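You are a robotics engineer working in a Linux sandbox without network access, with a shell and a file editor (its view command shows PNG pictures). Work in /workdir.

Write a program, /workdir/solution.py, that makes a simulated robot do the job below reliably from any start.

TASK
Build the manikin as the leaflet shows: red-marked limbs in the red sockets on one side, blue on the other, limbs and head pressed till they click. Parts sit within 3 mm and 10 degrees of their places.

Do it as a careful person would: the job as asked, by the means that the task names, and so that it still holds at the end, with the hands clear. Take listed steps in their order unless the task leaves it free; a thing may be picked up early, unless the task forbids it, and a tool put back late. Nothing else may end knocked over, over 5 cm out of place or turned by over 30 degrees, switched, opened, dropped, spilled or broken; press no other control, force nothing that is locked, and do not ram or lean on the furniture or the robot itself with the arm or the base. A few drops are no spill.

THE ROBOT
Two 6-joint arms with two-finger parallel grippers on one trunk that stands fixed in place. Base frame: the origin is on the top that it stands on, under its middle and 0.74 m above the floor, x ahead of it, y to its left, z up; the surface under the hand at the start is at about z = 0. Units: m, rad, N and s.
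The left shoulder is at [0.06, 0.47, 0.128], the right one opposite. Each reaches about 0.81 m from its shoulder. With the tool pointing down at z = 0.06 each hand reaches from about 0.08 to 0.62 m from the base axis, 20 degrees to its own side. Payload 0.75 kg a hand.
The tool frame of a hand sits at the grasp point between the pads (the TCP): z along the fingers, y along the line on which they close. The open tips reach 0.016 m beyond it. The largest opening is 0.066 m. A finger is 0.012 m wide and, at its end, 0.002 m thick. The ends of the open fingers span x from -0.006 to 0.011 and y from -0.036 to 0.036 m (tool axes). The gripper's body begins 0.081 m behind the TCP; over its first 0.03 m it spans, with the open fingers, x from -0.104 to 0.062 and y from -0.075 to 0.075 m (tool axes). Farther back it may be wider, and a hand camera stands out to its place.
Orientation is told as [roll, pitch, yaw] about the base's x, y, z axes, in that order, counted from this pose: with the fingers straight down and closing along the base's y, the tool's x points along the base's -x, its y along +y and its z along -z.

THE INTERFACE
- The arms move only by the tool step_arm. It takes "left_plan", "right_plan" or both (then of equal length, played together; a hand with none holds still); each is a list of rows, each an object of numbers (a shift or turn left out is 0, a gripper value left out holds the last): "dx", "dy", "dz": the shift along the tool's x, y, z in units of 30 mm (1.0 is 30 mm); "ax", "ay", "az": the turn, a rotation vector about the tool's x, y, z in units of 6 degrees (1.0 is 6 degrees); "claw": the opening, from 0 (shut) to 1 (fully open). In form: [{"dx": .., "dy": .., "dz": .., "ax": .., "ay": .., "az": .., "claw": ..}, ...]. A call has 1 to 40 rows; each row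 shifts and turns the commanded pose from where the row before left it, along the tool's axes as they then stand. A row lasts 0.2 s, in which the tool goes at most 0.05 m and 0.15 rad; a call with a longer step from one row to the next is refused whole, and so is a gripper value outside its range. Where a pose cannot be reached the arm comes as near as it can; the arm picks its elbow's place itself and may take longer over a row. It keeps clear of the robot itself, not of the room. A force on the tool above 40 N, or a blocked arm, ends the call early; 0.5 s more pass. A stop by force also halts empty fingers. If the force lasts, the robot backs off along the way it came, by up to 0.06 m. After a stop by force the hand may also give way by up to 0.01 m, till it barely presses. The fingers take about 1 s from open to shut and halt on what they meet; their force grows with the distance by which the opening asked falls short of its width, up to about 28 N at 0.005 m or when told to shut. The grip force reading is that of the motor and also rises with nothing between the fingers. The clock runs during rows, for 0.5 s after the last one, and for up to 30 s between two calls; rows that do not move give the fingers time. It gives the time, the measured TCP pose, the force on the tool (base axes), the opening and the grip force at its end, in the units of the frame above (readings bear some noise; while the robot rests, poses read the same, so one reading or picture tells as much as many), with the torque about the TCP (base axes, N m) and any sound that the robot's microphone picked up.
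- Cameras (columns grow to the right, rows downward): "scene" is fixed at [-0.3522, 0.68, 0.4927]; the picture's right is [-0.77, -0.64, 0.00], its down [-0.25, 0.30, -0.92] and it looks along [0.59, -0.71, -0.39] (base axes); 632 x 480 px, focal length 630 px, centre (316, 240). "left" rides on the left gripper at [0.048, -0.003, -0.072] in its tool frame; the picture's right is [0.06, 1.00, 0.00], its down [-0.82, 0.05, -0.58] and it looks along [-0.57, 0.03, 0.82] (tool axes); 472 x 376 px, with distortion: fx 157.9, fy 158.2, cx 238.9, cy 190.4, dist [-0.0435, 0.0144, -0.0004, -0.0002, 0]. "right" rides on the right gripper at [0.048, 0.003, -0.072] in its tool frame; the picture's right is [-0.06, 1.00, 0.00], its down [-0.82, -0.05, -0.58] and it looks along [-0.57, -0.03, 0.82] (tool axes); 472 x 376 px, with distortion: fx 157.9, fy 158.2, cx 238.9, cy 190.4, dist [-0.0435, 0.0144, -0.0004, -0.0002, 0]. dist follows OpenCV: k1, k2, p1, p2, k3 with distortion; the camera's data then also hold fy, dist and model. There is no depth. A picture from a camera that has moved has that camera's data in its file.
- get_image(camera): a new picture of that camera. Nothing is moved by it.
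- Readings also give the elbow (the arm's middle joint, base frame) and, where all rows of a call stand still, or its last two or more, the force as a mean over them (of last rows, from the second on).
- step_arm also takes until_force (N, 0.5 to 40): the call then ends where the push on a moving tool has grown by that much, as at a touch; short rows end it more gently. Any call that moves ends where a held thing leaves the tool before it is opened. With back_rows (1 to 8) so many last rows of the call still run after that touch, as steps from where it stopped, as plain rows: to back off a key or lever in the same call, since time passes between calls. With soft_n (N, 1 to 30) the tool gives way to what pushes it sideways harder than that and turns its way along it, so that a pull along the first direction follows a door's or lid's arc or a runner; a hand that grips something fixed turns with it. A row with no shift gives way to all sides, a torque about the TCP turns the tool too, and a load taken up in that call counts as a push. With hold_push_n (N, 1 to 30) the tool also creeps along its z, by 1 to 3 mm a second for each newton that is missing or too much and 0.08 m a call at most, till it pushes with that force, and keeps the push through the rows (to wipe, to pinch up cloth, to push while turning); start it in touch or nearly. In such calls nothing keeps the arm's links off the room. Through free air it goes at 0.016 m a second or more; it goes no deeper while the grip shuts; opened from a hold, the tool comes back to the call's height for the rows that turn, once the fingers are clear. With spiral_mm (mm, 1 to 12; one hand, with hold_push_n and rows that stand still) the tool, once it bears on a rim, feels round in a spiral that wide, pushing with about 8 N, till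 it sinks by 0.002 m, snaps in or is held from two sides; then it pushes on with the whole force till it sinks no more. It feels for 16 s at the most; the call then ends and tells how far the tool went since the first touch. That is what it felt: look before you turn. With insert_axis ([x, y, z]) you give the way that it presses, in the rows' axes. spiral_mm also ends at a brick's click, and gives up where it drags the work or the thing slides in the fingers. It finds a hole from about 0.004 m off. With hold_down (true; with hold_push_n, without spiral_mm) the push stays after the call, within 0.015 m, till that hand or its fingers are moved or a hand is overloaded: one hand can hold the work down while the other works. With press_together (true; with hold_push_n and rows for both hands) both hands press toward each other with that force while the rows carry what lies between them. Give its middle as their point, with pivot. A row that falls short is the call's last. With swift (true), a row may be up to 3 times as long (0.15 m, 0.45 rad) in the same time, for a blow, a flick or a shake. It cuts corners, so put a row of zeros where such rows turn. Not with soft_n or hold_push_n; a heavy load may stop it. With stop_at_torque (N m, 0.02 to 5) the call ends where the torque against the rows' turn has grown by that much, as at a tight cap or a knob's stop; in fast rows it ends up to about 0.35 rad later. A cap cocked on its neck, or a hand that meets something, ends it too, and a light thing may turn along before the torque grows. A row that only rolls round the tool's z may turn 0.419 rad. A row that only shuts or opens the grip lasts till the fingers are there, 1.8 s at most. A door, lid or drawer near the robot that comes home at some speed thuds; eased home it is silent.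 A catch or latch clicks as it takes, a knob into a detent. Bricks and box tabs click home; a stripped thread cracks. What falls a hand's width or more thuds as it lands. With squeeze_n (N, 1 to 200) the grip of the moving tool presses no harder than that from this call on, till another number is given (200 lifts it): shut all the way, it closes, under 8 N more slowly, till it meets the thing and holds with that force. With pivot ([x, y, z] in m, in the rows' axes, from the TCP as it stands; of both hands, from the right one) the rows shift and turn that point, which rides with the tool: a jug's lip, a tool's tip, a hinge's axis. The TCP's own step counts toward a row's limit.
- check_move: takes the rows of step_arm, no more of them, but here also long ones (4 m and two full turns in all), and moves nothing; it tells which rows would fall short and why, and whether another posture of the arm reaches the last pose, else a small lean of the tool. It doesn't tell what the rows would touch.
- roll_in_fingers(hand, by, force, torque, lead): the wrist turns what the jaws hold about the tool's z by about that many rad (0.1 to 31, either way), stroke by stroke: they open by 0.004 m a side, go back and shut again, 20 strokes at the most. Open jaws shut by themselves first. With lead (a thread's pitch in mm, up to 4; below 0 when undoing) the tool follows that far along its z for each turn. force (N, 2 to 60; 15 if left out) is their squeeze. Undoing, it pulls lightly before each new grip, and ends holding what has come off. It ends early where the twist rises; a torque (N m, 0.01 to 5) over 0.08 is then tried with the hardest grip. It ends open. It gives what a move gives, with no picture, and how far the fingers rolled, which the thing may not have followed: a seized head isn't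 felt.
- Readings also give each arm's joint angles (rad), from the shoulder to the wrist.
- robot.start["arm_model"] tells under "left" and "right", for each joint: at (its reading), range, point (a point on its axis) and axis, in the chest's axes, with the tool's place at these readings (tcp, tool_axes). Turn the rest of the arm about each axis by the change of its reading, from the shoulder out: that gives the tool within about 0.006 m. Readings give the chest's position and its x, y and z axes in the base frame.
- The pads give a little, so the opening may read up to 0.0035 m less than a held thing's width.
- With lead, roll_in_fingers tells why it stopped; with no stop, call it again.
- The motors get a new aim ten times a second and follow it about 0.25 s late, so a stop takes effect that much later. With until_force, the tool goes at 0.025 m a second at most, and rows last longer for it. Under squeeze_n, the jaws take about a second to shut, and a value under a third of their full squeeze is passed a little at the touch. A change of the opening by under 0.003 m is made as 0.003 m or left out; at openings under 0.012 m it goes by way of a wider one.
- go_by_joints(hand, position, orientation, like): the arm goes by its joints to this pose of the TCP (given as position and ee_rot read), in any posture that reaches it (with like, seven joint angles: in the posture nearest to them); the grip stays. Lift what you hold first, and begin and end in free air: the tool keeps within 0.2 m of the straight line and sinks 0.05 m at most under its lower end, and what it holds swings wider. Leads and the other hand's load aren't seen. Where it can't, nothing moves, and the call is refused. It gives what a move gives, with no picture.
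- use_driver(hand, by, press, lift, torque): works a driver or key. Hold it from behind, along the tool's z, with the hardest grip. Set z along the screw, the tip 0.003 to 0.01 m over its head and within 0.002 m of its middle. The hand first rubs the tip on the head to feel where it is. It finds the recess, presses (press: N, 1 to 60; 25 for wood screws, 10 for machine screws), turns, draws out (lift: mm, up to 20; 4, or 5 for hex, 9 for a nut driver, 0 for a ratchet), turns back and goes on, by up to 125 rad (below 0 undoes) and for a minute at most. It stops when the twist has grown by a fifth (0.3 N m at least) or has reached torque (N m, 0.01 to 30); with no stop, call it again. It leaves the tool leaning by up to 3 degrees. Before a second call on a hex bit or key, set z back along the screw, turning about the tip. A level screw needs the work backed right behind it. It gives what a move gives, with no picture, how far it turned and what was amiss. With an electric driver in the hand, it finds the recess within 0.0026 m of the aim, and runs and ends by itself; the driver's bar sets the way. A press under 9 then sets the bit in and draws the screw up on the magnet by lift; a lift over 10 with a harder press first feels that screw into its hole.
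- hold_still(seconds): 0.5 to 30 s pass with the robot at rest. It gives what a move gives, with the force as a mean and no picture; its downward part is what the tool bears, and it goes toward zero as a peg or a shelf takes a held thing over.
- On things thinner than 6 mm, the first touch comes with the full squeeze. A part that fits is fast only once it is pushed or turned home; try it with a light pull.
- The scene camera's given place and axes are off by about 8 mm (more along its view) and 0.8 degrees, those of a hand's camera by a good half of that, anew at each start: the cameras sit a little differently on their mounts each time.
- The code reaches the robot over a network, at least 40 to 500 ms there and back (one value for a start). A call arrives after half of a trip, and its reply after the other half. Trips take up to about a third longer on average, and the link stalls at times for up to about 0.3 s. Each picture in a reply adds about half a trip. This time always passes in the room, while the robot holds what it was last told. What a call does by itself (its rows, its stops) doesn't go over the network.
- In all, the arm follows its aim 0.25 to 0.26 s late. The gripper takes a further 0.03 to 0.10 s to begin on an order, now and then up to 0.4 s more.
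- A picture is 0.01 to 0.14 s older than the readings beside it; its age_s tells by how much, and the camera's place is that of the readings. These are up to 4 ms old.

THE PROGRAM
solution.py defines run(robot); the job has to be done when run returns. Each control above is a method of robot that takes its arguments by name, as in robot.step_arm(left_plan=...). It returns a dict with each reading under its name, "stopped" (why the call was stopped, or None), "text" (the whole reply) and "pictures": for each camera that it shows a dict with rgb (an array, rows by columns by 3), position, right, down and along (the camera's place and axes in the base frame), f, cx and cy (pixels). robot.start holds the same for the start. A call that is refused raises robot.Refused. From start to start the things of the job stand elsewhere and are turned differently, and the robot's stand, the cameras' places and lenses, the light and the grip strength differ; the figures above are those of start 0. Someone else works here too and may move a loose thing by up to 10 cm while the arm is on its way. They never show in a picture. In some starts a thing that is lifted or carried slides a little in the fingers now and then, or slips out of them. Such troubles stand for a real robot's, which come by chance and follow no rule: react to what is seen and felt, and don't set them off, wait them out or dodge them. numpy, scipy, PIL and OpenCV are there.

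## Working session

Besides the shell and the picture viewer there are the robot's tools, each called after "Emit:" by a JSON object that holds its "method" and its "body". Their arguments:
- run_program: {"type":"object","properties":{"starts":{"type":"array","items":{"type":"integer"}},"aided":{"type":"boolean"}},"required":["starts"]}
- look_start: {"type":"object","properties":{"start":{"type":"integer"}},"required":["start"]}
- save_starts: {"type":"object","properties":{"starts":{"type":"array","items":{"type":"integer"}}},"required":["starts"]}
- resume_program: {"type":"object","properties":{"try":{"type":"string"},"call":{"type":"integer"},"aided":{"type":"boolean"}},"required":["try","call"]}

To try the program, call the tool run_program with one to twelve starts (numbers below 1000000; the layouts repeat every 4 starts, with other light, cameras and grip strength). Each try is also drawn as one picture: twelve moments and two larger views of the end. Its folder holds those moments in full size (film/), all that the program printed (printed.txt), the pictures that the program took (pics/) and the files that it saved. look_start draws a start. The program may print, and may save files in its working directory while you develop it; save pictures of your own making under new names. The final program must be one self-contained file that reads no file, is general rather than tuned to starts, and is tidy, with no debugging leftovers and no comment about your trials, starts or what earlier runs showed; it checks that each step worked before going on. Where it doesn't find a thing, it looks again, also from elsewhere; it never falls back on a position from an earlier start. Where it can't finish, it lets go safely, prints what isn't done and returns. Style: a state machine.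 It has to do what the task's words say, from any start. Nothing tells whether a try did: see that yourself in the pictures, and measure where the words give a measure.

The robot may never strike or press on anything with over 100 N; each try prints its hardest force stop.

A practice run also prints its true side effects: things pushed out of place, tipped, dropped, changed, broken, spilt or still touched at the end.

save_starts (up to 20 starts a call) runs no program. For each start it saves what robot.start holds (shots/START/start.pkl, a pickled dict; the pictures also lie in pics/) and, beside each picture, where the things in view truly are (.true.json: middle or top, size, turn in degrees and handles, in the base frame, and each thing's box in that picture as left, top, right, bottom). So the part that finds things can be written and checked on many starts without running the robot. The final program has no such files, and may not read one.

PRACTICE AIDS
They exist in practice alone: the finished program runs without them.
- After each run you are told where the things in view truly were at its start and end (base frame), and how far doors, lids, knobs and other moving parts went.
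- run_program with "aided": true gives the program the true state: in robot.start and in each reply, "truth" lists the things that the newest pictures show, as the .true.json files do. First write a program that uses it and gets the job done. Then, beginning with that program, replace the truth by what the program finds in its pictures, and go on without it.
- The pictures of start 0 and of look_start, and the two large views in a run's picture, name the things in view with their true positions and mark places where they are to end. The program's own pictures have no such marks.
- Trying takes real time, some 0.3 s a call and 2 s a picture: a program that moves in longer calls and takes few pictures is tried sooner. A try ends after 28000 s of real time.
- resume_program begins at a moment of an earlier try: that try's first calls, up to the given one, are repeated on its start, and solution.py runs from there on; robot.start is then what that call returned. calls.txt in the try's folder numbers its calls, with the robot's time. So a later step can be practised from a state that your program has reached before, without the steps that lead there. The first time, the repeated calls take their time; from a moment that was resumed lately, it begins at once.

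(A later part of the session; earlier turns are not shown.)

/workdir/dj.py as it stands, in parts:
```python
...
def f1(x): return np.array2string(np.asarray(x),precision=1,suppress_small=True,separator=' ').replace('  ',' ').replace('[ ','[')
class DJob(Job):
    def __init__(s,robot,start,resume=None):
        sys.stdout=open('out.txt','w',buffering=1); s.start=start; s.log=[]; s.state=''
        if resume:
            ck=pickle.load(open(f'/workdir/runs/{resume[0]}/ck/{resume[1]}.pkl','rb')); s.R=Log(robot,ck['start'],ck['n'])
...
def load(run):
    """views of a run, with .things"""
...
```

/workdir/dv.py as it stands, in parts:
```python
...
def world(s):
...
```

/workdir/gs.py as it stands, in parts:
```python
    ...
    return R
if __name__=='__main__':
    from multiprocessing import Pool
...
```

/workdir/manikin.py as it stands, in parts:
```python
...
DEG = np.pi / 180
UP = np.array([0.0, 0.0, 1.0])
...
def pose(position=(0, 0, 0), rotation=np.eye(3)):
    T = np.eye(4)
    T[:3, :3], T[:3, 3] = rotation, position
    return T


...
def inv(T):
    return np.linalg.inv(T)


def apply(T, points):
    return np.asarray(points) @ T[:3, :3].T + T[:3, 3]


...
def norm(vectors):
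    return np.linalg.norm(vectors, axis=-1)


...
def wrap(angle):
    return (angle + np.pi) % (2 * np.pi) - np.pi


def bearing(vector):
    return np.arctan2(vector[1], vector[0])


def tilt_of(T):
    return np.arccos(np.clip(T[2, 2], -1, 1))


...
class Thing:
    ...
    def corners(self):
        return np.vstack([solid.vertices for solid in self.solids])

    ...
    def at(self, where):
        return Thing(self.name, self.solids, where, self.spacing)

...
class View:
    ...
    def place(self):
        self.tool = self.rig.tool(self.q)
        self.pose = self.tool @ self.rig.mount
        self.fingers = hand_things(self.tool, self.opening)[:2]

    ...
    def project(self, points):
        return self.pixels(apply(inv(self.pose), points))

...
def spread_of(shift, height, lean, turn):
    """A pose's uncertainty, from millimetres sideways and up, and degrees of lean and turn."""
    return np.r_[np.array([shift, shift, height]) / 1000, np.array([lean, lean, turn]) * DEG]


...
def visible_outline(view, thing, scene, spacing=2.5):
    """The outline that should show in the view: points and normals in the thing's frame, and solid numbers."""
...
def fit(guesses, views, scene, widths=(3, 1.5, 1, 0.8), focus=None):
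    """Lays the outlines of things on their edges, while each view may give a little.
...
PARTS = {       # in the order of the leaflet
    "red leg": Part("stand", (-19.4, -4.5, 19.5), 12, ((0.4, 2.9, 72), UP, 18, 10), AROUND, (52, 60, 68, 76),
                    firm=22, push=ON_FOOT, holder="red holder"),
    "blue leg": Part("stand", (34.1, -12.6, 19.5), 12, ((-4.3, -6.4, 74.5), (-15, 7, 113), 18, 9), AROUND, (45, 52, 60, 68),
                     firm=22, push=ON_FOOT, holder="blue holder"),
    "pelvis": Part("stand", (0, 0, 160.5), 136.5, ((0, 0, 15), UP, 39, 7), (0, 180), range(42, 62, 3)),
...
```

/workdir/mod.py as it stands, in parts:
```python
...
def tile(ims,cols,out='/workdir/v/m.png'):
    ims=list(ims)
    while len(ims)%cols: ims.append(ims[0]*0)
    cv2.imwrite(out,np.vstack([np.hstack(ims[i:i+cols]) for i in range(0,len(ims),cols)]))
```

```bash
cd /workdir && cat pr.py; ls -la probe.pkl runs/021_start1; grep -n "Refused\|refus" -r runs/020_start1/printed.txt runs/020_start9/printed.txt | head -5 | cut -c1-400
```

```text
from dj import *
import re,collections
st,out=pickle.load(open('runs/021_start1/probe.pkl','rb'))
print(collections.Counter(re.sub(r'[\d.]+','N',t.split('(')[-1])[:70] for _,_,t in out))
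D=[]
for side,Ts,t in out:
    m=re.search(r"\(row (\d+): the arm would meet the robot's body; short by ([\d.]+)",t)
    if not m or int(m[1])<7: continue
    T=Ts[int(m[1])-6]; D.append(T)   # last good row
D=np.array(D); pickle.dump(D,open('probe.pkl','wb')); print(len(D))
def rad(T,S,P=pose()):
    p=np.vstack([apply(T@P,s.surface(.004)) for s in S]); r=norm(p[:,:2]); i=r.argmin(); return r[i],p[i,2]
rows=[]
for T in D:
    f=min(rad(T,FINGER,F) for F in finger_poses(.066)); b=rad(T,PALM[:1]); w=rad(T,PALM[1:2]); c=rad(T,PALM[2:]); h=rad(T,HAND_CAMERA)
    rows.append([bearing(T[:3,3])/DEG,norm(T[:2,3])*1e3,T[2,3]*1e3,*[1e3*x for y in(f,b,w,c,h) for x in y]])
R=np.array(rows); k=np.argmin(R[:,3::2],1); m=R[:,3::2].min(1)
for i in np.argsort(-m)[:25]: print(k[i],R[i].round())
print(np.percentile(m,[5,25,50,75,95]))
for z in (20,40,80,140): print(z,np.percentile(R[R[:,2].round()==z,1],[0,5,25,50]).round())
-rw-r--r-- 1 agent agent 30619 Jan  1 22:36 probe.pkl

runs/021_start1:
total 4792
drwxr-xr-x  4 agent agent    4096 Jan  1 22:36 .
drwxr-xr-x 40 agent agent    4096 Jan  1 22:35 ..
-rw-r--r--  1 agent agent    5769 Jan  1  1970 calls.txt
drwxr-xr-x  2 agent agent    4096 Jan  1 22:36 film
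-rw-r--r--  1 agent agent 1425122 Jan  1  1970 film.png
-rw-r--r--  1 agent agent    1368 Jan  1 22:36 out.txt
drwxr-xr-x  2 agent agent    4096 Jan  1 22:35 pics
-rw-r--r--  1 agent agent       0 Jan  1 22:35 printed.txt
-rw-r--r--  1 agent agent 3448189 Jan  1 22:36 probe.pkl
-rw-r--r--  1 agent agent    1225 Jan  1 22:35 solution.py
```

```bash
cd /workdir && export OMP_NUM_THREADS=1 && python pr.py; python - <<'E'
from dj import *
for s in range(4):
    W=world(s); print(s,*['%s (%.0f,%.0f) r%.0f'%(n,*W[n].pose[:2,3]*1e3,norm(W[n].pose[:2,3])*1e3) for n in('pelvis','waist','chest','neck','head','stand')])
E
```

```text
Counter({"row N: the arm would meet the robot's body; short by N m and N rad; no": 241, 'every row is in reach': 19})
238
0 [-101.  110.   20.   66.   44.   81.   77.  110.   96.   95.  153.  129.   30.]
0 [-77. 105.  20.  65.  38.  81.  91. 102. 109.  80. 155. 134.  48.]
0 [-63. 105.  20.  65.  31.  88.  80. 112.  99.  91. 154. 133.  32.]
0 [-95. 105.  20.  64.  37.  84.  84. 107. 103.  86. 155. 132.  38.]
0 [-33. 100.  20.  63.  31.  80.  96.  95. 114.  69. 152. 133.  57.]
0 [ 45. 100.  20.  63.  19.  88.  91. 103. 110.  75. 155. 135.  48.]
0 [  5.  85.  40.  62.  30. 124. 107. 123. 126.  77. 175. 147.  62.]
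0 [-110.   90.   40.   62.   32.  131.  101.  133.  120.   95.  174.  151.   53.]
0 [-40.  85.  40.  62.  34. 139.  94. 142. 113. 108. 172. 151.  46.]
0 [-80. 100.  40.  62.  33. 101.  98. 119. 117.  94. 173. 138.  50.]
0 [-56. 115.  20.  62.  76.  62.  92.  97. 111.  93. 163. 126.  50.]
0 [ 35. 115.  20.  62.  68.  65.  77. 102.  96.  94. 153. 121.  29.]
0 [-50. 105.  20.  62.  45.  77.  82. 104. 101.  86. 155. 127.  36.]
0 [-21.  95.  40.  61.  32. 117. 103. 124. 122.  89. 175. 146.  56.]
0 [ 29. 100.  20.  61.  34.  79.  92.  98. 110.  75. 154. 130.  49.]
0 [ 68. 105.  20.  60.  76.  69.  92.  95. 111.  81. 154. 127.  50.]
0 [ 84.  95.  20.  60.   8.  87.  94.  97. 113.  64. 153. 134.  54.]
0 [-59. 115.  40.  59.  90.  60.  99.  98. 118.  93. 174. 118.  52.]
0 [ 31. 100.  40.  59.  68.  72. 115.  92. 133.  72. 173. 128.  75.]
0 [-13.  95.  20.  59.   9.  94.  91. 104. 109.  71. 155. 136.  47.]
0 [ 38.  85.  40.  59.  30. 117. 109. 116. 127.  70. 175. 143.  64.]
0 [-87. 100.  40.  59.  53.  87.  89. 112. 107.  96. 169. 124.  40.]
0 [-33. 105.  20.  58.  79.  65. 102.  83. 118.  71. 157. 130.  71.]
0 [-84. 100.  40.  57.  96.  69. 113.  91. 132.  75. 174. 125.  72.]
0 [ 88. 105.  20.  57.  79.  63. 101.  84. 117.  74. 136. 128.  69.]
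[ 1.24 17.95 33.78 44.01 61.61]
20 [ 55.  67.  95. 105.]
40 [ 65.  77.  90. 100.]
80 [50. 54. 75. 82.]
140 [45. 45. 60. 65.]
0 pelvis (131,-45) r139 waist (79,71) r106 chest (40,226) r230 neck (156,-145) r213 head (47,-185) r191 stand (220,80) r234
1 pelvis (150,27) r152 waist (71,64) r96 chest (39,165) r170 neck (131,-47) r139 head (48,-128) r137 stand (299,53) r304
2 pelvis (111,-26) r114 waist (105,62) r122 chest (16,186) r187 neck (25,-164) r166 head (32,-230) r232 stand (240,-18) r241
3 pelvis (166,-8) r166 waist (108,78) r133 chest (154,269) r310 neck (164,-104) r194 head (152,-272) r312 stand (282,24) r283
```

```bash
cd /workdir && cat > ins.py <<'E'
import re,sys,glob
for f in sorted(glob.glob(f'runs/{sys.argv[1]}_start*/out.txt')):
    cur=None; out=[]
    for l in open(f):
        m=re.match(r'#(\d+) (\w+) ([a-z ]*) t\d',l)
        if m:
            if cur: out.append(cur+' -> '+m[2])
            cur='%s #%s %s:'%(f.split('/')[1][9:],m[1],m[3]) if m[2]=='insert' else None
        elif cur and l.startswith('    move'):
            v=re.findall(r'\[([^\]]*)\]',l); e=v[0].split(); F=v[1].split()
            cur+=' %s/%.0f'%(e[2],float(F[2]))
    print('\n'.join(out))
E
python ins.py 020 | cut -c1-200
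```

```text
1 #101 red leg: 0.4/4 1.1/4 1.7/3 3.7/4 -> press
1 #158 blue leg: 0.5/3 -0.3/3 1.6/3 1./4 -> press
1 #203 pelvis: 0.8/4 4.6/6 3.1/4 3.4/4 5.7/5 3.7/5 3.5/4 4.9/4 3.2/4 -> release
12 #102 red leg: 1.9/5 2.5/4 2./4 1.5/6 -> press
12 #154 blue leg: 1.1/-1 5.1/2 6.5/2 -> press
12 #214 pelvis: 0.5/2 4.7/4 7.5/6 -> press
12 #271 waist: 0.7/5 4.1/7 4.6/6 5.7/5 4.9/5 1.3/5 1.3/5 1.6/7 -> release
12 #324 chest: 0.6/8 1.6/9 1.9/8 0.5/7 8.2/11 -> press
12 #378 neck: 0.3/10 3.1/10 4./7 0.7/8 0.5/8 -> release
12 #427 head: 2.5/5 5.2/9 8.8/11 2.3/-7 -> insert
12 #442 head: 3.4/6 4.5/8 9./10 1.8/-8 -> insert
12 #463 head: 2.2/6 4.3/9 7.1/12 -> press
12 #523 red arm: -0.3/5 -2.3/3 -1.6/5 1.3/7 1.9/7 -> press
12 #7788 blue arm: 2.3/9 6.2/9 4.2/-8 -> insert
12 #7808 blue arm: -> align
12 #7829 blue arm: 2.2/11 5.9/9 -1.1/-9 -> align
12 #7857 blue arm: -> align
12 #7872 blue arm: 2.1/10 6.5/12 -0.7/-9 -> insert
12 #7888 blue arm: 1.7/11 5.5/12 7.8/12 -> press
2 #99 red leg: 1.7/3 1.1/3 0.7/4 1.4/5 -> press
2 #153 blue leg: 3.4/2 5.3/6 9.4/10 -2.9/-6 -> insert
2 #173 blue leg: -0.4/3 1.4/3 1.1/4 1.6/4 -> press
2 #221 pelvis: 0.7/3 3./6 6.4/8 -> press
2 #274 waist: 4.6/7 3.1/8 5.8/7 9.6/10 -> press
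3 #103 red leg: 4.3/2 7.8/4 -1.7/-7 -> insert
3 #126 red leg: 1.4/5 2.6/4 2./5 1.3/4 -> press
3 #174 blue leg: 0.8/3 -0.2/4 -0./3 2./3 -> press
3 #234 pelvis: 1./5 4.6/6 5.2/5 4.5/5 6.7/5 -> press
3 #293 waist: -3.6/4 -3.3/5 -6.5/6 -5.2/5 -5.3/4 -4.2/4 -4.7/3 1.9/7 -> release
3 #353 chest: 2.5/5 5.3/6 2.6/4 4.2/8 18.5/11 -> press
3 #409 neck: 2.1/10 4.5/10 4.6/8 0.1/8 0.8/8 -> release
3 #466 head: 2.9/5 4.6/9 8.3/10 5.9/-9 -> insert
3 #487 head: 0.2/9 5.4/9 8.1/10 1.6/-9 -> insert
3 #498 head: 1.4/9 4.3/8 7.1/9 -> press
3 #560 red arm: -> align
3 #574 red arm: 3.9/3 7.3/5 -1.3/-5 -> insert
3 #589 red arm: 3.6/5 8.1/6 -2.3/-5 -> align
3 #614 red arm: -> align
3 #628 red arm: 4.3/5 8.8/10 -4.3/-5 -> insert
3 #639 red arm: 3.8/8 8.2/11 -5.2/-3 -> align

7 #103 red leg: 68.9/1 58.7/26 -> insert
7 #117 red leg: 67.4/34 58.2/19 -> insert
7 #131 red leg: 4.6/3 8./6 -1.5/-6 -> align
7 #155 red leg: 3.2/5 4.4/5 8.5/7 -6.7/-6 -> insert
7 #176 red leg: 2.7/4 6.3/7 -6.4/-8 -> insert
7 #193 red leg: 2.1/3 6.2/5 -4.9/-7 -> align
7 #218 red leg: 2./3 4.3/4 7.2/6 -> press
9 #102 red leg: 4.6/3 6./6 -0.2/-7 -> insert
9 #119 red leg: 2./4 1./4 2.3/5 2.5/5 -> press
9 #161 blue leg: 1.7/2 4.9/4 3.9/3 2.1/4 -> press
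9 #216 pelvis: 0.7/7 5.2/8 8.8/9 1.4/-6 -> insert
9 #237 pelvis: 1.2/3 5.2/8 9.1/10 2.3/-6 -> insert
9 #252 pelvis: 1.3/1 3.5/6 2.7/5 1./6 13.5/11 -> press
```

```bash
cd /workdir && awk '/^#463 insert head/,/choose/' runs/020_start12/out.txt | cut -c1-170; awk '/^#498 insert head/,/choose/' runs/020_start3/out.txt | cut -c1-170
```

```text
#463 insert head t799 real754 w30.4 off [0.6 -0.5 22.8 -0.4 0.2 0.5]
    settle 2 [1.1 1.7 -0.7 0.3 0.1 0.5]
    settle 4 [0.5 -0.5 -0. -0.2 -0.2 -0.1]
   fit head 470,471 0.36/119 [-0.5 -0.2 -0.2 -0.1 0.4 -0.1] vs truth [0.6 -0.8 0.8] yaw 124 tilt 0.4/1
   fit stand 470,471 0.25/234 [0.1 -0.2 0.1 0. -0. -0. ] vs truth [1.6 -0.2 -0.4] yaw 1 tilt 0.0/0
    settle 6 [1.  1.4 -0.2 0.2 0.  0.3]
    move #478 l [1.2 -0.6 2.2 -0.3 -0.1 0. ] F [1.6 -3.6 5.7] w30.4 
    move #479 l [-0.5 -2.1 4.3 -0.4 -0.1 -0.3] F [2.8 -4.7 9.3] w30.4 
    move #480 l [-0.1 -1.3 7.1 -1.1 -0.4 -0.2] F [2.3 -4.2 11.6] w30.4 
#480 press head t816 real785 w30.4 off [-0.9 -1.7 10.2 -1.2 0.2 -0.2]
    lean #481 4 [-0.7 0.  6.2 -0.7 -0.3 -0.1] F [1.6 -1.4 13.4] M [0.14, 0.09, 0.03] w30.4
#481 release head t817 real787 w30.4 off [-1.6 -1.7 6.3 -2.  0.3 -0.3]
    lean #482 0 [0. 0. 0. 0. 0. 0.] F [-1.5 6.3 -9.2] M [-0.12, -0.13, 0.1] w30.4
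    move #484 l [0.5 -1.8 -2.8 0.1 0.1 -0.1] F [0.6 -0.3 -5.9] w38.4 
#484 push head t823 real793 w38.4 
   fit head 488 0.22/84 [-0.2 -0.2 6.3 0.2 -0.2 -0. ] vs truth [1.4 -0.4 0.5] yaw 125 tilt 0.3/1
   fit stand 488 0.11/14 [-0.1 0. -0.1 0.  0. -0. ] vs truth [1.5 -0.1 -0.5] yaw 1 tilt 0.0/0
    settle 1 [-0.5 0.9 0.4 -0.  0.  0. ]
    move #490 r [-2.7 0.1 5.4 0.5 -0.1 0. ] F [3.9 8.9 3.7] w0.0 
    lean #491 6 [-3. -0.5 4.4 0.6 -0.3 0. ] F [2.8 3.5 8.9] M [0.12, -0.02, 0.12] w0.0
    lean #492 10 [-3.7 -0.2 3.9 0.5 -0.4 0.1] F [0.5 2.6 12.9] M [0.17, 0.02, -0.06] w0.0
      #493 t840 r  F [0.3, -0.6, 13.7] w 0.0 heard: snap
    lean #493 14 [-2.8 -0.2 -0.3 -0.1 -0.7 0.2] F [0.3 -0.6 13.7] M [0.18, 0.1, 0.19] w0.0
    lean #494 0 [-0.4 -0.1 -0.1 -0.1 -0. -0.2] F [1.4 1.3 -5.4] M [0.05, -0.01, 0.1] w0.0
    move #495 r [-2.4 -0.1 -0.1 0.1 -0.4 0.3] F [-0.1 0.2 -5.5] w0.0 
#495 check head t843 real812 w38.4 
   fit head 496,497 0.20/65 [0.7 -2.1 -4.  0.3 0.3 0.1] vs truth [2.1 -2.7 2.4] yaw 124 tilt 0.5/1
   fit stand 496,497 0.00/0 [0. 0. 0. 0. 0. 0.] vs truth [1.6 -0.2 -0.5] yaw 1 tilt 0.0/0
#497 choose head t843 real814 w38.4 
#498 insert head t844 real804 w30.0 off [0.1 1.2 22.6 -0.1 -0.2 -0. ]
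    settle 2 [-0.2 0.9 -1.3 -0.1 -0.2 0.2]
    settle 4 [-0.6 1.  1.8 0.7 0.1 0.1]
   fit head 505,506 0.26/122 [0.3 -0.4 0.1 -0.2 -0.1 -0.1] vs truth [-4.3 -0.7 2. ] yaw 73 tilt 0.5/2
   fit stand 505,506 0.26/229 [0. -0.  0.1 0.  0. -0. ] vs truth [-3.9 -1.5 -0.3] yaw -0 tilt 0.0/0
    settle 4 [-0.7 1.6 -1.  0.2 0.1 -0.1]
   fit head 511,512 0.27/120 [-0.1 -0.3 0. -0.1 0.1 -0. ] vs truth [-4.6 -1.1 2.3] yaw 73 tilt 0.2/2
   fit stand 511,512 0.26/220 [-0.1 0. -0. -0. -0. -0. ] vs truth [-4. -1.5 -0.3] yaw -0 tilt 0.0/0
    settle 4 [0.1 0.2 -0.3 -0. -0. -0.1]
    move #517 r [0.3 0.3 1.4 0.3 -0.2 -0.1] F [4. 12.5 9.2] w30.0 
    move #518 r [0.1 0.  4.3 0.6 -0.3 0.1] F [3.8 11.7 8.5] w30.0 
    move #519 r [1.7 -0.8 7.1 0.8 -0.5 -0. ] F [3.3 11.  8.9] w30.0 
#519 press head t864 real842 w30.0 off [-1.2 -1.6 10.1 -0.8 -0.5 -0. ]
    lean #520 4 [-0.8 -0.4 7.6 1.2 -0.1 -0. ] F [2.6 6.3 10.2] M [-0.03, -0.03, 0.16] w30.4
#520 release head t866 real845 w30.4 off [-0.7 -1.  7.6 -1.5 -1.5 -0. ]
    lean #521 0 [0.6 -0.3 0.2 -0. -0.2 -0.1] F [1.1 7.3 1.5] M [-0.25, -0.1, -0.01] w30.4
    move #523 r [1.8 0. -3.6 -0.5 0.1 -0.6] F [1.9 -0.3 -5.6] w38.4 
#523 push head t871 real850 w38.4 
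   fit head 527 0.16/53 [0.3 0.1 5.8 -0.2 0. -0. ] vs truth [-4.7 -0.3 0. ] yaw 73 tilt 0.2/2
   fit stand 527 0.00/0 [0.  0. -0.2 -0. -0. -0. ] vs truth [-4. -1.5 -0.5] yaw -0 tilt 0.0/0
    settle 1 [-0.7 -0.7 1.1 0.2 0.1 0.1]
    move #529 r [-0.6 0.3 6.3 0.4 -0.8 0.1] F [0. 3. 8.1] w0.0 
    lean #530 6 [-0.5 0.6 4.8 0.5 -0.5 -0. ] F [2.3 5.7 12.9] M [-0.03, -0.17, -0.2] w0.0
      #531 t890 r  F [0.8, 6.1, 16.7] w 0.0 heard: snap
    lean #531 10 [-0.9 1.6 -0.7 0.1 0.1 0.1] F [0.8 6.1 16.7] M [-0.05, -0.04, -0.22] w0.0
    lean #532 0 [-0.4 -1.1 2.2 0.2 0.1 -0.4] F [0. -7.2 -5.3] M [0.11, 0.03, 0.06] w0.0
    move #533 r [-2.  2.5 -7.8 -0.9 0.3 0. ] F [-0.4 1.1 -5.6] w0.0 
#533 check head t893 real871 w0.0 
   fit head 534,535 0.18/67 [0.1 0.2 -4.2 -0.4 -0.3 -0. ] vs truth [-3.7 -0.  1.9] yaw 73 tilt 0.6/0
   fit stand 534,535 0.00/0 [0. 0. 0. 0. 0. 0.] vs truth [-4. -1.5 -0.5] yaw -0 tilt 0.0/0
#535 choose head t893 real873 w0.0 
```

```bash
cd /workdir && awk '/^#427 insert head/,/^#463/' runs/020_start12/out.txt | cut -c1-150;  awk '/^#214 insert pelvis/,/choose/' runs/020_start12/out.txt | cut -c1-150; awk '/^#353 insert chest/,/choose/' runs/020_start3/out.txt | cut -c1-150
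```

```text
#427 insert head t764 real689 w30.4 off [2.8 -0.2 24.  0.1 -0.1 0.2]
    settle 1 [1.3 0.4 0.9 0.2 -0.  0.4]
    settle 4 [1.4 -1.1 2.7 -0.5 -0.3 -0. ]
   fit head 433,434 0.40/126 [-0.5 -0.5 0.8 -0.5 0.2 -0.2] vs truth [0.6 -1.3 0.4] yaw 124 tilt 1.0/1
   fit stand 433,434 0.23/227 [-0. -0.3 -0.7 0.  0. -0. ] vs truth [1.6 -0.1 -0.4] yaw 1 tilt 0.0/0
    settle 2 [-0.3 0.6 -0.9 0.  0.2 0.1]
   fit head 437,438 0.37/117 [0. -0.1 -0.2 0.1 -0. -0.1] vs truth [1.3 -0.5 1. ] yaw 124 tilt 0.2/0
   fit stand 437,438 0.25/241 [0.1 0.  0.1 -0.  0. -0. ] vs truth [1.7 -0. -0.4] yaw 1 tilt 0.0/0
    settle 0 [-0.4 0.4 -0.1 0.1 0.2 0. ]
    move #439 l [0.5 -2.2 2.5 -0.4 -0.5 -0.3] F [2.6 -4.2 4.9] w30.4 
    move #440 l [0.5 -2.3 5.2 -0.8 -0.6 -0.4] F [4. -7.2 8.9] w30.4 
    move #441 l [0.3 -2.1 8.8 -1.3 -0.8 -0.3] F [2.3 -5.9 10.8] w30.4 
    move #442 l [-0.9 -1.9 2.3 -0.4 -0.4 -0.5] F [-3.9 9. -7.4] w30.4 
#442 insert head t778 real717 w30.4 off [-1.7 -1.4 23.4 -0.6 -0.1 -0.5]
    settle 2 [-1.5 -0.1 -3.  0.4 0.3 0.1]
    settle 4 [-3.2 1.7 -0.2 0.3 0.4 -0.2]
   fit head 449,450 0.37/111 [-0.5 -0. -0.3 0.2 0.1 0. ] vs truth [1. -1.4 0.6] yaw 124 tilt 0.7/0
   fit stand 449,450 0.27/235 [-0. 0. 0. 0. -0. -0.] vs truth [1.7 0. -0.4] yaw 1 tilt 0.0/0
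    settle 3 [-0.1 0.5 -1.4 0.3 0.5 0.3]
   fit head 454,455 0.38/117 [0.4 0.1 0.6 -0.1 -0.1 0.1] vs truth [0.8 -1.2 0.2] yaw 124 tilt 0.4/0
   fit stand 454,455 0.27/236 [-0.2 -0.1 -0.1 -0. -0. -0. ] vs truth [1.5 -0. -0.4] yaw 1 tilt 0.0/0
    settle 4 [-0.6 0.1 0.8 -0. -0.2 -0.4]
    move #460 l [1.4 -0.6 3.4 -0.3 -0.4 0.2] F [0.7 -5.2 5.9] w30.4 
    move #461 l [1.5 -0.9 4.5 -0.5 -0.4 0.1] F [2.3 -8.5 7.8] w30.4 
    move #462 l [1.2 -0.3 9. -1.2 -0.4 0.5] F [2.2 -6.3 9.9] w30.4 
    move #463 l [0.8 0.1 1.8 -0.4 -0.1 0.5] F [-3.9 7.9 -7.9] w30.4 
#463 insert head t799 real754 w30.4 off [0.6 -0.5 22.8 -0.4 0.2 0.5]
#214 insert pelvis t404 real383 w38.0 off [-0.2  0.4 145.1  0.3 -0.3  0.6]
    settle 2 [0.9 -0.1 -0.5 0.1 0.1 -0.2]
    settle 1 [0.2 -0.4 -0.3 0.1 0.2 -0. ]
   fit pelvis 218,219 0.28/145 [-0.7 0.3 0.4 0.1 -0.1 -0. ] vs truth [1.1 -0.5 0.4] yaw 0 tilt 0.2/1
   fit stand 218,219 0.36/98 [0.2 0.4 -0.3 0.  0.  0. ] vs truth [0.9 0. -0.5] yaw -2 tilt 0.0/0
    settle 4 [-0.9 -0.8 -4. -0.9 -0.3 0.5]
   fit pelvis 224,225 0.27/144 [0.1 -0. -0. -1.  0.3 0.3] vs truth [1.2 -0.6 -1.1] yaw 1 tilt 1.9/1
   fit stand 224,225 0.36/98 [-0.1 -0.1 0.  0. -0.  0.1] vs truth [0.7 -0.1 -0.5] yaw -2 tilt 0.0/0
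    settle 6 [0.8 -0.9 -3.9 -0.4 0.1 -0.2]
    move #232 r [-0.8 -0.2 0.5 -0.  0.5 0.1] F [3.1 7.7 2.5] w38.0 
    move #233 r [-0.3 -0.1 4.7 0.3 0.2 0. ] F [3.7 8.2 3.6] w38.0 
    move #234 r [-0.5 -0.3 7.5 0.7 0.1 0. ] F [4. 8.9 5.8] w38.0 
#234 press pelvis t424 real399 w38.0 off [0.1 -0.5 134.1 -0.1  0.7  0. ]
    lean #235 4 [-1.1 -0.2 2.2 0.2 0.  0.2] F [0.7 -2.2 3.2] M [0.13, 0.05, 0.18] w38.0
    lean #236 7 [-0.6 -0.2 -0.2 0. -0.1 0.1] F [0.8 -1.6 8. ] M [0.0, 0.11, 0.08] w38.0
    lean #237 10 [-0.3 -0.1 0.2 0.2 -0.1 0.1] F [-0.4 -2.5 10.3] M [0.15, -0.06, -0.16] w38.0
    lean #238 13 [-0.2 -0.1 0.5 0.1 -0.1 0.1] F [0.3 -2.8 11.3] M [0.28, 0.02, -0.07] w38.0
    lean #239 16 [-0.9 -0.1 0.1 0.1 -0.1 0.3] F [-1.8 -2.9 16.8] M [0.23, -0.03, -0.18] w38.0
#239 release pelvis t432 real407 w38.0 off [0.1 -1.4 0.1 -0.  0.8 0.3]
    lean #240 0 [0.1 0.2 0.7 -0. -0.1 0. ] F [-0.4 -2.7 -5.5] M [0.04, -0.03, 0.04] w38.0
    move #242 r [-0.8 1.9 1.9 0.4 0.1 0.3] F [3.8 9.5 -3.6] w44.0 
#242 check pelvis t437 real410 w44.0 
   fit pelvis 243,244 0.29/56 [-0.6 -0.4 -0.  0.4 -0.1 -0.3] vs truth [1.1 -0.6 -0.5] yaw 2 tilt 0.4/0
   fit stand 243,244 0.26/219 [-0.5 0.4 0.5 -0. -0. -0.1] vs truth [1.2 0.4 -0. ] yaw -1 tilt 0.0/0
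#244 choose pelvis t437 real412 w44.0 
#353 insert chest t631 real579 w40.3 off [0.6 2.9 92.1 -0.3 0.3 1.4]
    settle 2 [-0.5 0.4 -1.2 -0.1 -0. -0.4]
    settle 2 [-0.1 -0.7 0.6 0.1 0.1 0.1]
   fit chest 358,359 0.30/242 [-0.3 -0.8 -0.2 -0.6 -0.  0.2] vs truth [-5. -1.5 1. ] yaw 2 tilt 0.6/1
   fit stand 358,359 0.23/98 [0.  0.2 -0.4 -0.  0.  0. ] vs truth [-4.6 -1.2 -0.4] yaw -0 tilt 0.0/0
    settle 4 [0.1 -1.1 -3.9 -0.4 0.2 0.1]
   fit chest 364,365 0.29/239 [-0.1 -0.1 0.4 -0. -0.1 0.1] vs truth [-5.8 -1.4 0.6] yaw 2 tilt 0.4/1
   fit stand 364,365 0.22/97 [-0.1 -0. -0.  0. -0.  0. ] vs truth [-4.7 -1.2 -0.5] yaw -0 tilt 0.0/0
    settle 6 [-0.3 -0.7 1.3 0.1 0.2 -0. ]
    move #372 r [1.3 0.8 2.5 0.6 -0.1 -0.2] F [0.9 1. 4.8] w40.3 
    move #373 r [1.4 1.6 5.3 0.9 -0.1 -0.2] F [2.7 4.6 6.5] w40.3 
    move #374 r [0.9 1.8 2.6 0.5 0.1 0. ] F [1.1 3.8 4.2] w40.3 
    move #375 r [0.9 2.8 4.2 0.9 0. -0.2] F [4.5 5.1 7.7] w40.3 
    move #376 r [0.2 1. 18.5 2.4 -0.7 -0.4] F [3.1 3. 10.8] w39.5 
#376 press chest t656 real602 w39.5 off [-2.7 0.6 65.7 0.6 2.4 -0.4]
    lean #377 4 [-0.  2.8 -0.8 -0.2 -0.1 0.1] F [1.7 0.7 6.5] M [-0.11, 0.15, 0.19] w39.1
    lean #378 7 [-0.5 2.4 -1.5 -0.1 -0.1 0.2] F [-0.5 -0.4 11.4] M [0.09, 0.07, -0.08] w39.1
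    lean #379 10 [-0.9 1.6 -2.8 -0.3 -0.  0.4] F [-0.3 -2.2 13.6] M [0.03, -0.01, -0.06] w38.8
    lean #380 13 [-1.4 2.2 -3.5 -0.1 -0.2 0.5] F [0. -0.7 15.8] M [-0.05, 0.05, 0.04] w38.4
#380 release chest t662 real610 w38.4 off [-4.7 -0.8 -3.5 0.8 2.3 0.1]
    lean #381 0 [0.4 0.2 1.2 -0. -0.3 0.1] F [-4.8 -8.6 -5.7] M [0.1, -0.07, -0.06] w38.4
    move #383 r [0.3 4.4 -2.1 0.3 0. -0.1] F [6. 10.1 1.3] w47.5 
#383 check chest t667 real613 w47.5 
   fit chest 384,385 0.20/175 [-0.6 -0.3 1.5 -0.2 -0.4 -2.2] vs truth [-5.5 -2.4 1.5] yaw 1 tilt 0.4/0
   fit stand 384,385 0.29/91 [-0.3 0.2 0.5 -0. -0.  0. ] vs truth [-4. -2. 0.] yaw -0 tilt 0.0/0
#385 choose chest t667 real615 w47.5 
```

```bash
cd /workdir && awk '/^#614 insert red arm/,/TROUBLE/' runs/020_start3/out.txt | grep -v "fit stand" | cut -c1-140; echo; awk '/^#7776 carry/,/choose/' runs/020_start12/out.txt | grep -v "fit stand\|settle" | cut -c1-140
```

```text
#614 insert red arm t1031 real1022 w18.2 off [-0.8 2.9 23.  1.9 0.3 3.7]
    settle 2 [1.6 -1.1 -0.  0.3 -0.3 0.3]
    settle 1 [-0.7 0.3 0.4 -0.2 0.2 -0.1]
   fit red arm 618,619 0.21/206 [-0.7 0.4 -2.2 0.9 -0.3 -1.1] vs truth [-4.3 0.4 1.7] yaw -0 tilt 1.0/1
   fit chest 618,619 0.15/132 [0. -0.  0.6 -0.4 0.1 -1.3] vs truth [-5.2 -0.9 0.7] yaw -4 tilt 0.9/0
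#619 align red arm t1035 real1027 w18.2 
    move #620 l [0.2 -0.3 -4.2 0.5 0.3 -0. ] F [8. -4.8 -2.3] w18.2 
   fit red arm 621,624,628 0.28/284 [-0.8 0.9 0.4 -0.2 -0.3 -0.5] vs truth [-4.4 -0.7 0.9] yaw -0 tilt 0.8/0
   fit chest 621,624,628 0.15/200 [-0.6 -0.7 0.2 -0.1 0.2 0.1] vs truth [-5.4 -1.2 -0.3] yaw -3 tilt 0.9/0
#628 insert red arm t1054 real1046 w18.2 off [-1.2 -0.7 20.5 0.1 0.4 -0.6]
    settle 0 [-0.1 1.2 0.1 0.4 -0.2 -0.6]
    settle 2 [-0.4 -0.2 -1.3 -0.2 0.3 -0. ]
   fit red arm 631,632 0.28/229 [0.5 -0.3 -0. -0.6 0.7 0.4] vs truth [-3.7 1.5 0.8] yaw 0 tilt 2.1/1
   fit chest 631,632 0.15/166 [0.2 -0. -0.5 -0.  0. -0.6] vs truth [-5.2 -0.2 -0.7] yaw -3 tilt 0.9/0
    settle 4 [0.6 -0.6 0.4 -0.3 0.2 0.1]
    move #637 l [0.1 -0.2 4.3 -0.6 0.  0.2] F [4.7 -4.8 5.1] w18.2 
    move #638 l [0.  1.  8.8 -0.9 -0.2 0.4] F [2.7 -3.2 9.8] w18.2 
    move #639 l [1.2 1.6 -4.3 0.7 0.1 0.4] F [2. -1.9 -4.7] w18.2 
#639 insert red arm t1068 real1078 w18.2 off [-1.8 0.6 18.1 -0.3 0.6 0.4]
    settle 2 [0.5 1.8 0.3 0.1 0.1 0.1]
    settle 4 [-0. -0.3 -0.9 -0.  0.2 -0.1]
   fit red arm 646,647 0.22/222 [0.4 -0.8 0.3 -4.3 -0.8 -0.8] vs truth [-5.1 -0.7 2.2] yaw -0 tilt 4.3/7
   fit chest 646,647 0.16/165 [0.3 0.2 -0.3 0.  0.1 0.1] vs truth [-3.8 -1. -1.1] yaw -4 tilt 1.1/0
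    settle 6 [-1.7 -0.4 0.6 -0.3 0.3 -0.4]
    move #654 l [-1. -0.7 3.8 -0.3 0.1 -0.3] F [-1.  0.9 8.5] w18.2 
    move #655 l [-0. -0.3 8.2 -0.7 -0.1 -0. ] F [-1.2 1.1 11.2] w18.2 
    move #656 l [2.3 0.5 -5.2 1.  0.2 0.3] F [-2.  2.1 -3.3] w18.2 
#656 align red arm t1088 real1116 w18.2 
    move #657 l [2.3 0.4 -6.9 1.1 -0.  0.2] F [-1.7 -0.4 -4.8] w18.2 
   fit red arm 658,661,665 0.15/300 [-1.6 -1.6 0.5 -3.5 3.8 0.6] vs truth [-6.8 -6.6 6.4] yaw -1 tilt 5.4/18
   fit chest 658,661,665 0.17/206 [-0.3 -0.1 1.2 -0.8 0.2 -2.1] vs truth [-5.  0.2 0.2] yaw -4 tilt 1.5/0
TROUBLE the red arm or its place does not show

#7776 carry blue arm t14160 real10599 w18.4 
#7777 align blue arm t14165 real10603 w18.4 
    move #7778 r [1.5 0.2 -0.6 -0.  0.4 -0.2] F [2. 3.2 3.9] w18.4 
   fit blue arm 7779,7783,7788 0.35/272 [-2.4 0.3 -4.3 -1.9 3.9 -5. ] vs truth [0.8 -0.9 0.5] yaw -1 tilt 5.0/4
   fit chest 7779,7783,7788 0.18/192 [1.1 0.5 0.1 0.1 0.4 0.4] vs truth [1. -0.7 0.3] yaw 0 tilt 1.1/0
#7788 insert blue arm t14196 real10631 w18.4 off [-0.2 -3. 19.4 -3.8 -2. -5.6]
   fit blue arm 7795,7796 0.36/163 [-0.1 0.1 1.2 -0.3 -1.3 -0.9] vs truth [-1.1 -0.1 -0.4] yaw -3 tilt 1.0/2
   fit chest 7795,7796 0.15/124 [-0.2 -0.1 -0.2 -0.1 -0.1 -0.1] vs truth [0.7 -0.8 0.1] yaw 0 tilt 1.0/0
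   fit blue arm 7798,7799 0.36/163 [0.  0.  0.9 -0.1 -0.5 -0.5] vs truth [-1.3 -0.2 0.6] yaw -3 tilt 0.6/3
   fit chest 7798,7799 0.15/115 [-0.2 -0.1 0.2 -0.1 -0.1 0.1] vs truth [0.5 -0.9 0.3] yaw 0 tilt 0.9/0
    move #7806 r [0.2 -0.2 2.3 -0.1 -0.2 -0.1] F [5.5 13.5 9. ] w18.4 
    move #7807 r [-0.6 -0.4 6.2 0.6 -0.4 0.2] F [5.6 11.1 9. ] w18.4 
    move #7808 r [-1.8 -1.4 4.2 0.4 -0.4 0.5] F [-5.3 -14.5 -8.5] w18.4 
#7808 insert blue arm t14217 real10659 w18.4 off [1.2 -2.1 26.7 0.4 0.4 0.5]
   fit blue arm 7815,7816 0.40/168 [0.9 0.2 -0.3 0.9 1.  0.3] vs truth [-0.3 -0.1 -0.2] yaw -3 tilt 2.4/4
   fit chest 7815,7816 0.16/113 [-0.5 -0.1 0.2 0. -0.1 -1. ] vs truth [0.9 0. 0.5] yaw 1 tilt 0.8/0
   fit blue arm 7819,7820 0.38/156 [-0. -0.2 0.3 0.2 -0.6 -0.7] vs truth [-0.8 -0.3 -0.5] yaw -4 tilt 0.5/2
   fit chest 7819,7820 0.15/108 [0.1 0.1 -0.2 -0.  0.  0.4] vs truth [1. 0.1 0.3] yaw 2 tilt 0.8/0
#7820 align blue arm t14226 real10670 w18.4 
    move #7821 r [0.8 -0.7 0.  0.1 0.2 -0.3] F [-5. -12.8 -7.8] w18.4 
   fit blue arm 7822,7825,7829 0.33/277 [-0.1 0.5 -0.3 0.3 0.8 0.6] vs truth [-1. -0.9 -0. ] yaw -2 tilt 1.8/3
   fit chest 7822,7825,7829 0.19/198 [1.5 0.3 -0.5 0.3 -0.1 0.6] vs truth [1.6 0. 0.1] yaw 2 tilt 0.9/0
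#7829 insert blue arm t14247 real10690 w18.4 off [-0.1 -1.3 24.9 -1.  0. -0.3]
   fit blue arm 7836,7837 0.22/148 [-0. -0.6 -0.5 -0.1 -0.7 -0.5] vs truth [-0.4 -0.3 -1. ] yaw -3 tilt 0.2/2
   fit chest 7836,7837 0.19/101 [0.4 0.3 -0.3 0.1 0. -0.4] vs truth [1.9 0.2 -0.3] yaw 1 tilt 1.0/0
   fit blue arm 7842,7843 0.23/158 [-0.2 0.3 0.6 0.4 -1. -1.2] vs truth [-0.6 -1.1 -1.4] yaw -5 tilt 1.5/3
   fit chest 7842,7843 0.21/94 [-0.2 0.1 -0.1 0.1 -0.2 -0.8] vs truth [1.6 0.3 -0.4] yaw 1 tilt 1.0/0
    move #7846 r [0.7 0.  2.2 0.4 -0.2 -0.4] F [4.6 10.4 11.1] w18.4 
    move #7847 r [0.6 -0.3 5.9 0.8 -0.5 0. ] F [2. 7. 9.4] w18.4 
    move #7848 r [1.5 -0.8 -1.1 -0.2 -0.4 -0. ] F [-4.4 -13.9 -8.7] w18.4 
#7848 align blue arm t14266 real10713 w18.4 
    move #7849 r [1.5 -0.8 0.2 0. -0.5 0. ] F [-4.8 -14.3 -7.6] w18.4 
   fit blue arm 7850,7853,7857 0.30/282 [0.3 0.3 0.1 1.1 0.4 0.3] vs truth [-1.2 -1.1 -0.4] yaw -4 tilt 2.1/4
   fit chest 7850,7853,7857 0.18/193 [0.6 0.1 0.  0.3 -0.4 1. ] vs truth [1.  0.2 -0.4] yaw -0 tilt 1.2/0
#7857 insert blue arm t14288 real10733 w18.4 off [-0.1 1.1 25. -0.4 0.8 -0.7]
   fit blue arm 7862,7863 0.36/155 [-0.5 0.2 0.  0.4 0.1 0.2] vs truth [-0.5 -0.2 -0.4] yaw -4 tilt 1.6/4
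   fit chest 7862,7863 0.15/110 [-0.2 -0.1 -0.3 -0.1 -0. -0. ] vs truth [0.8 0.2 -0.7] yaw -0 tilt 1.1/0
#7863 align blue arm t14292 real10742 w18.4 
    move #7864 r [0.2 -1.2 4.5 0.6 -0.1 -0.1] F [-4.6 -15.2 -8.3] w18.4 
   fit blue arm 7865,7868,7872 0.30/297 [-1.1 0.3 0.3 0.2 0.1 0.8] vs truth [-1.4 -1.6 -0.3] yaw -3 tilt 2.0/4
   fit chest 7865,7868,7872 0.19/191 [-0.2 0.1 0.2 0.2 -0.1 -0.6] vs truth [0.7 0.2 -0.5] yaw -1 tilt 1.4/0
#7872 insert blue arm t14313 real10761 w18.4 off [-0. -0.2 29.3 -0.1 0.7 1.3]
   fit blue arm 7878,7879 0.24/158 [0.4 -0.7 -0.3 0.2 -0.4 -1.3] vs truth [-1.2 -0.4 -1.1] yaw -4 tilt 2.4/4
   fit chest 7878,7879 0.24/96 [0.3 0.2 -0.1 0.  0.1 0.1] vs truth [1. -0.6 -0.7] yaw -1 tilt 1.4/0
    move #7886 r [1.  0.4 2.1 0.6 -0.1 -0.2] F [4.9 13.5 10.3] w18.4 
    move #7887 r [0.9 -0.  6.5 1.1 -0.3 -0.3] F [3.9 10.8 12.2] w18.4 
    move #7888 r [2.1 -0.2 -0.7 0.2 0. -0.1] F [-3.8 -14.8 -9.1] w18.4 
#7888 insert blue arm t14331 real10788 w18.4 off [-0.5 2. 21.8 -0.  0.2 -0.1]
   fit blue arm 7895,7896 0.22/162 [0.8 0.6 0.4 2.4 -0.2 -1.1] vs truth [-2. -2.2 -0.4] yaw -5 tilt 4.3/8
   fit chest 7895,7896 0.26/95 [-0.2 0. -0.  0. -0.1 -0.4] vs truth [1.8 -0.5 -0.7] yaw -1 tilt 1.4/0
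   fit blue arm 7901,7902 0.23/147 [0.1 0.2 -0.2 1.6 -0.6 -0.2] vs truth [-1.1 -0.8 -1.3] yaw -6 tilt 3.3/5
   fit chest 7901,7902 0.25/89 [0.1 0.1 -0.  0.1 -0.  0.1] vs truth [1.8 -0.5 -0.7] yaw -1 tilt 1.5/0
    move #7907 r [1.1 -0.5 1.7 0.2 -0.1 -0.3] F [5.1 14.5 11.2] w18.4 
    move #7908 r [0.2 -1.5 5.5 0.6 -0.1 -0.2] F [3.6 11.1 11.7] w18.4 
    move #7909 r [0.4 -3.1 7.8 0.7 -0.2 -0.2] F [3.2 10.2 12. ] w18.4 
#7909 press blue arm t14352 real10816 w18.4 off [2.6 0.6 12.5 0.2 0.7 -0.2]
    lean #7910 4 [2.5 -5.2 2.6 -0.1 0.2 -0.6] F [2.4 5.2 13.9] M [-0.24, 0.17, -0.02] w18.4
    lean #7911 7 [4.1 -6. -5.4 -1.4 0.2 -0.8] F [-0.3 -1.8 8.3] M [-0.08, 0.18, 0.0] w18.4
#7911 release blue arm t14354 real10823 w18.4 off [9.3 5. -5.4 0. -0.7 -0.9]
    lean #7912 0 [0. -2.5 -0.9 -0.6 0.1 -0. ] F [4.6 11.2 7.7] M [-0.15, 0.21, 0.12] w18.0
    move #7914 r [1.8 -2.2 1.4 0.2 -0.1 -0.2] F [-6.6 -13.8 -9.7] w24.0 
#7914 push blue arm t14360 real10830 w24.0 
   fit blue arm 7919 0.07/84 [-0.1 -0.6 6.3 -0.3 -0.1 0. ] vs truth [0.1 -34.7  0.8] yaw -6 tilt 1.1/64
    move #7921 l [-1.1 -0. -0.5 0.5 -0.  0.1] F [0.7 -2.3 3.9] w0.0 
    lean #7922 6 [-1.3 0.5 -4.6 0.5 0.1 0.3] F [-0.7 -4.1 8.1] M [0.0, -0.1, 0.16] w0.0
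    lean #7923 10 [-1.7 1.6 -8.1 1.  0.3 0.7] F [0.1 4.9 10.5] M [0.0, -0.17, 0.02] w0.0
    lean #7924 0 [-0.1 1.3 0.4 -0. -0.1 0.4] F [0.7 -2.7 0.7] M [-0.02, 0.11, -0.09] w0.0
    move #7925 l [-1.7 -1.2 -7.  1. -0.2 0.2] F [0.3 -1.9 -5.3] w0.0 
#7925 check blue arm t14389 real10852 w24.0 
   fit blue arm 7926,7927 0.11/88 [-0.  0.5 2.6 -0.4 -0.  0.2] vs truth [2.2 -37.6 -4.9] yaw -3 tilt 1.0/73
#7927 choose blue arm t14389 real10853 w24.0 
```

```bash
cd /workdir && export OMP_NUM_THREADS=1 && cat > jz.py <<'E'
# zoom on joints after a focused fit
from dj import *
from mod import tile
def crop(v,c,things,half=28,k=7,scene=None):
    p=v.project(c); x0,y0=np.round(p-half).astype(int); M=np.float32([[k,0,-k*x0+(k-1)/2],[0,k,-k*y0+(k-1)/2]])
    im=cv2.warpAffine(v.rgb[...,::-1].copy(),M,(2*half*k,2*half*k),flags=cv2.INTER_CUBIC)
    for x,col in zip(things,[(255,0,255),(0,255,0),(255,255,0)]*3):
        P_,_,_=visible_outline(v,x,(scene or [])+things,1.2)
        for a in v.project(apply(x.pose,P_)): cv2.circle(im,tuple(int(round(b)) for b in M@np.r_[a,1]),1,col,-1)
    im=np.ascontiguousarray(im[::-1,::-1]); cv2.putText(im,v.tag+v.e['side'][0],(2,14),0,.5,(0,255,255),1); return im
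if __name__=='__main__':
    ims=[]
    for run,name,sets in (('020_start3','red arm',[(621,624,628),(631,632)]),('020_start12','blue arm',[(7865,7868,7872),(7878,7879)])):
        V=load(run)
        for tags in sets:
            vs=[V[t] for t in tags]; th=vs[-1].things; A,C=th[name],th['chest']; sc=[x for n,x in th.items() if n not in(name,'chest')]
            J=apply(C.pose,PARTS[name].place[:3,3]); o=[]
            for focus in (None,J+UP*.008):
                a,c=fit([(A,spread_of(2,2,3,3),np.array([0,0,.01])),(C,spread_of(1.5,1,1,3),np.zeros(3))],vs,sc,focus=focus)
                tip=apply(inv(c.pose@PARTS[name].place)@a.pose,(0,0,-.0145)); t=vs[-1].e['truth']
                o.append('tip %s %.2f %.2f chest yaw %.1f arm yaw %.1f'%(f1(tip*1e3),a.score,c.score,wrap(bearing(c.pose[:3,0])-t['chest']['yaw']*DEG)/DEG,wrap(bearing(a.pose[:3,0])-t[name]['yaw']*DEG)/DEG))
            print(tags,'was',f1(1e3*apply(inv(C.pose@PARTS[name].place)@A.pose,(0,0,-.0145))),*o,sep=' | ')
            ims+=[crop(v,J+UP*.01,[A.at(a.pose),C.at(c.pose)],scene=sc,half=22) for v in vs]
    tile(ims,5)
E
python jz.py
```

```text
(621, 624, 628) | was | [-1.3 -0.7 6. ] | tip [-1.4 0.3 5.7] 0.28 0.21 chest yaw -1.3 arm yaw -1.1 | tip [-1.4 0.3 5.8] 0.28 0.21 chest yaw -1.0 arm yaw -0.6
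(631, 632) | was | [0.8 -0.8 2.2] | tip [0.3 0.8 1.3] 0.25 0.17 chest yaw -3.8 arm yaw 1.1 | tip [0.3 0.8 0.1] 0.25 0.18 chest yaw -1.1 arm yaw -0.3
(7865, 7868, 7872) | was | [-0.2 -0.2 14.8] | tip [-0.3 -1.3 14.6] 0.27 0.23 chest yaw 0.8 arm yaw -2.1 | tip [-0.2 -0.8 14.3] 0.26 0.23 chest yaw 0.7 arm yaw -2.6
(7878, 7879) | was | [-0.6 0.5 6.4] | tip [-0.4 0.6 6.7] 0.23 0.26 chest yaw -0.2 arm yaw -4.7 | tip [-0.1 0.5 6.8] 0.23 0.26 chest yaw 0.2 arm yaw -4.6
```

View /workdir/v/m.png

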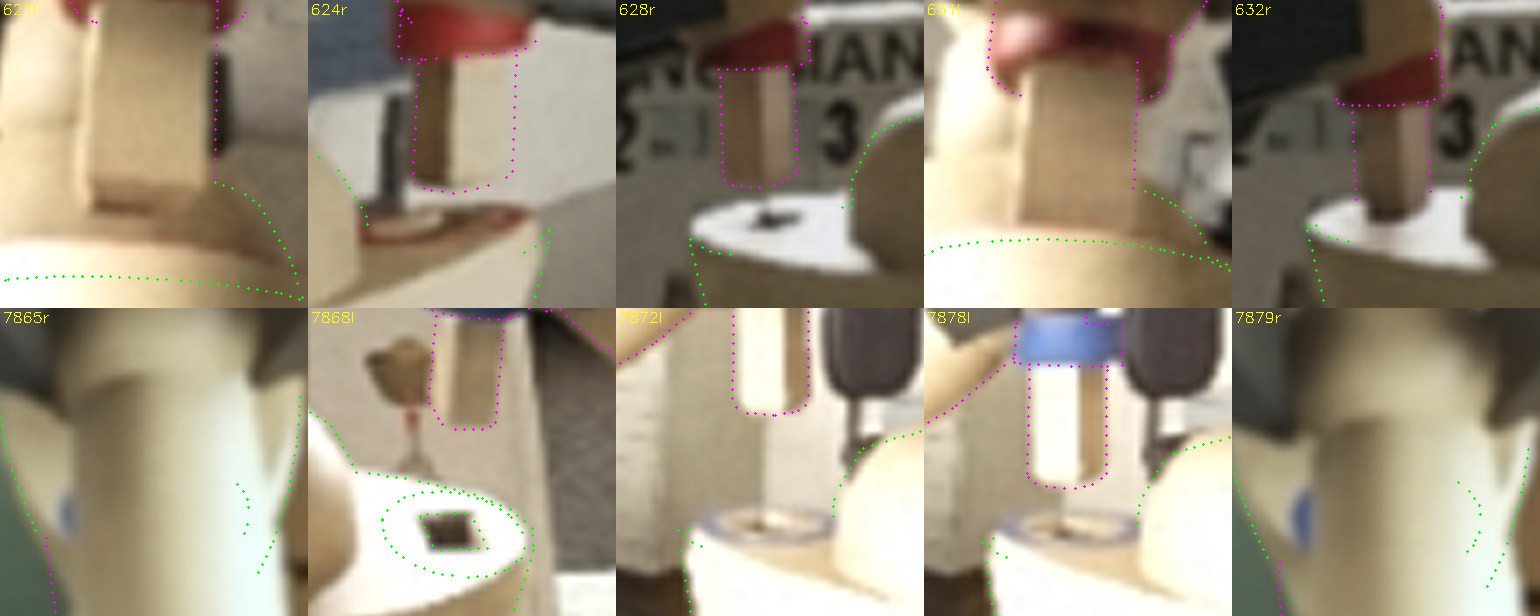

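```bash
cd /workdir && export OMP_NUM_THREADS=1 && cat > jz2.py <<'E'
from jz import *
V=load('020_start12'); ims=[]; name='blue arm'
for tags in [(7779,7783,7788),(7865,7868,7872)]:
    vs=[V[t] for t in tags]; th=vs[-1].things; A,C=th[name],th['chest']; sc=[x for n,x in th.items() if n not in(name,'chest')]
    a,c=fit([(A,spread_of(2,2,3,3),np.array([0,0,.01])),(C,spread_of(1.5,1,1,3),np.zeros(3))],vs,sc)
    print(vs[-1].e['truth'][name],f1(1e3*apply(a.pose,A.middle)),bearing(a.pose[:3,0])/DEG,tilt_of(a.pose)/DEG,(A.corners.max(0)-A.corners.min(0))*1e3)
    ims+=[crop(v,apply(a.pose,(.035,0,-.02)),[A.at(a.pose),C.at(c.pose)],scene=sc,half=85,k=3) for v in vs]
tile(ims,3)
E
python jz2.py
```

```text
{'name': 'hanging manikin arm', 'centre': [0.202, 0.021, 0.239], 'size': [0.067, 0.032, 0.109], 'yaw': -95.0, 'tilt': 4, 'foot_top_z': [0.183, 0.295]} [202.5 20.2 239.1] -96.23988410434957 5.14004664032197 [ 66.      27.988  108.6758]
{'name': 'hanging manikin arm', 'centre': [0.211, 0.022, 0.246], 'size': [0.067, 0.032, 0.109], 'yaw': -88.0, 'tilt': 4, 'foot_top_z': [0.189, 0.303]} [209.4 20.5 245.9] -90.14941579137154 2.432154267614941 [ 66.      27.988  108.6758]
```

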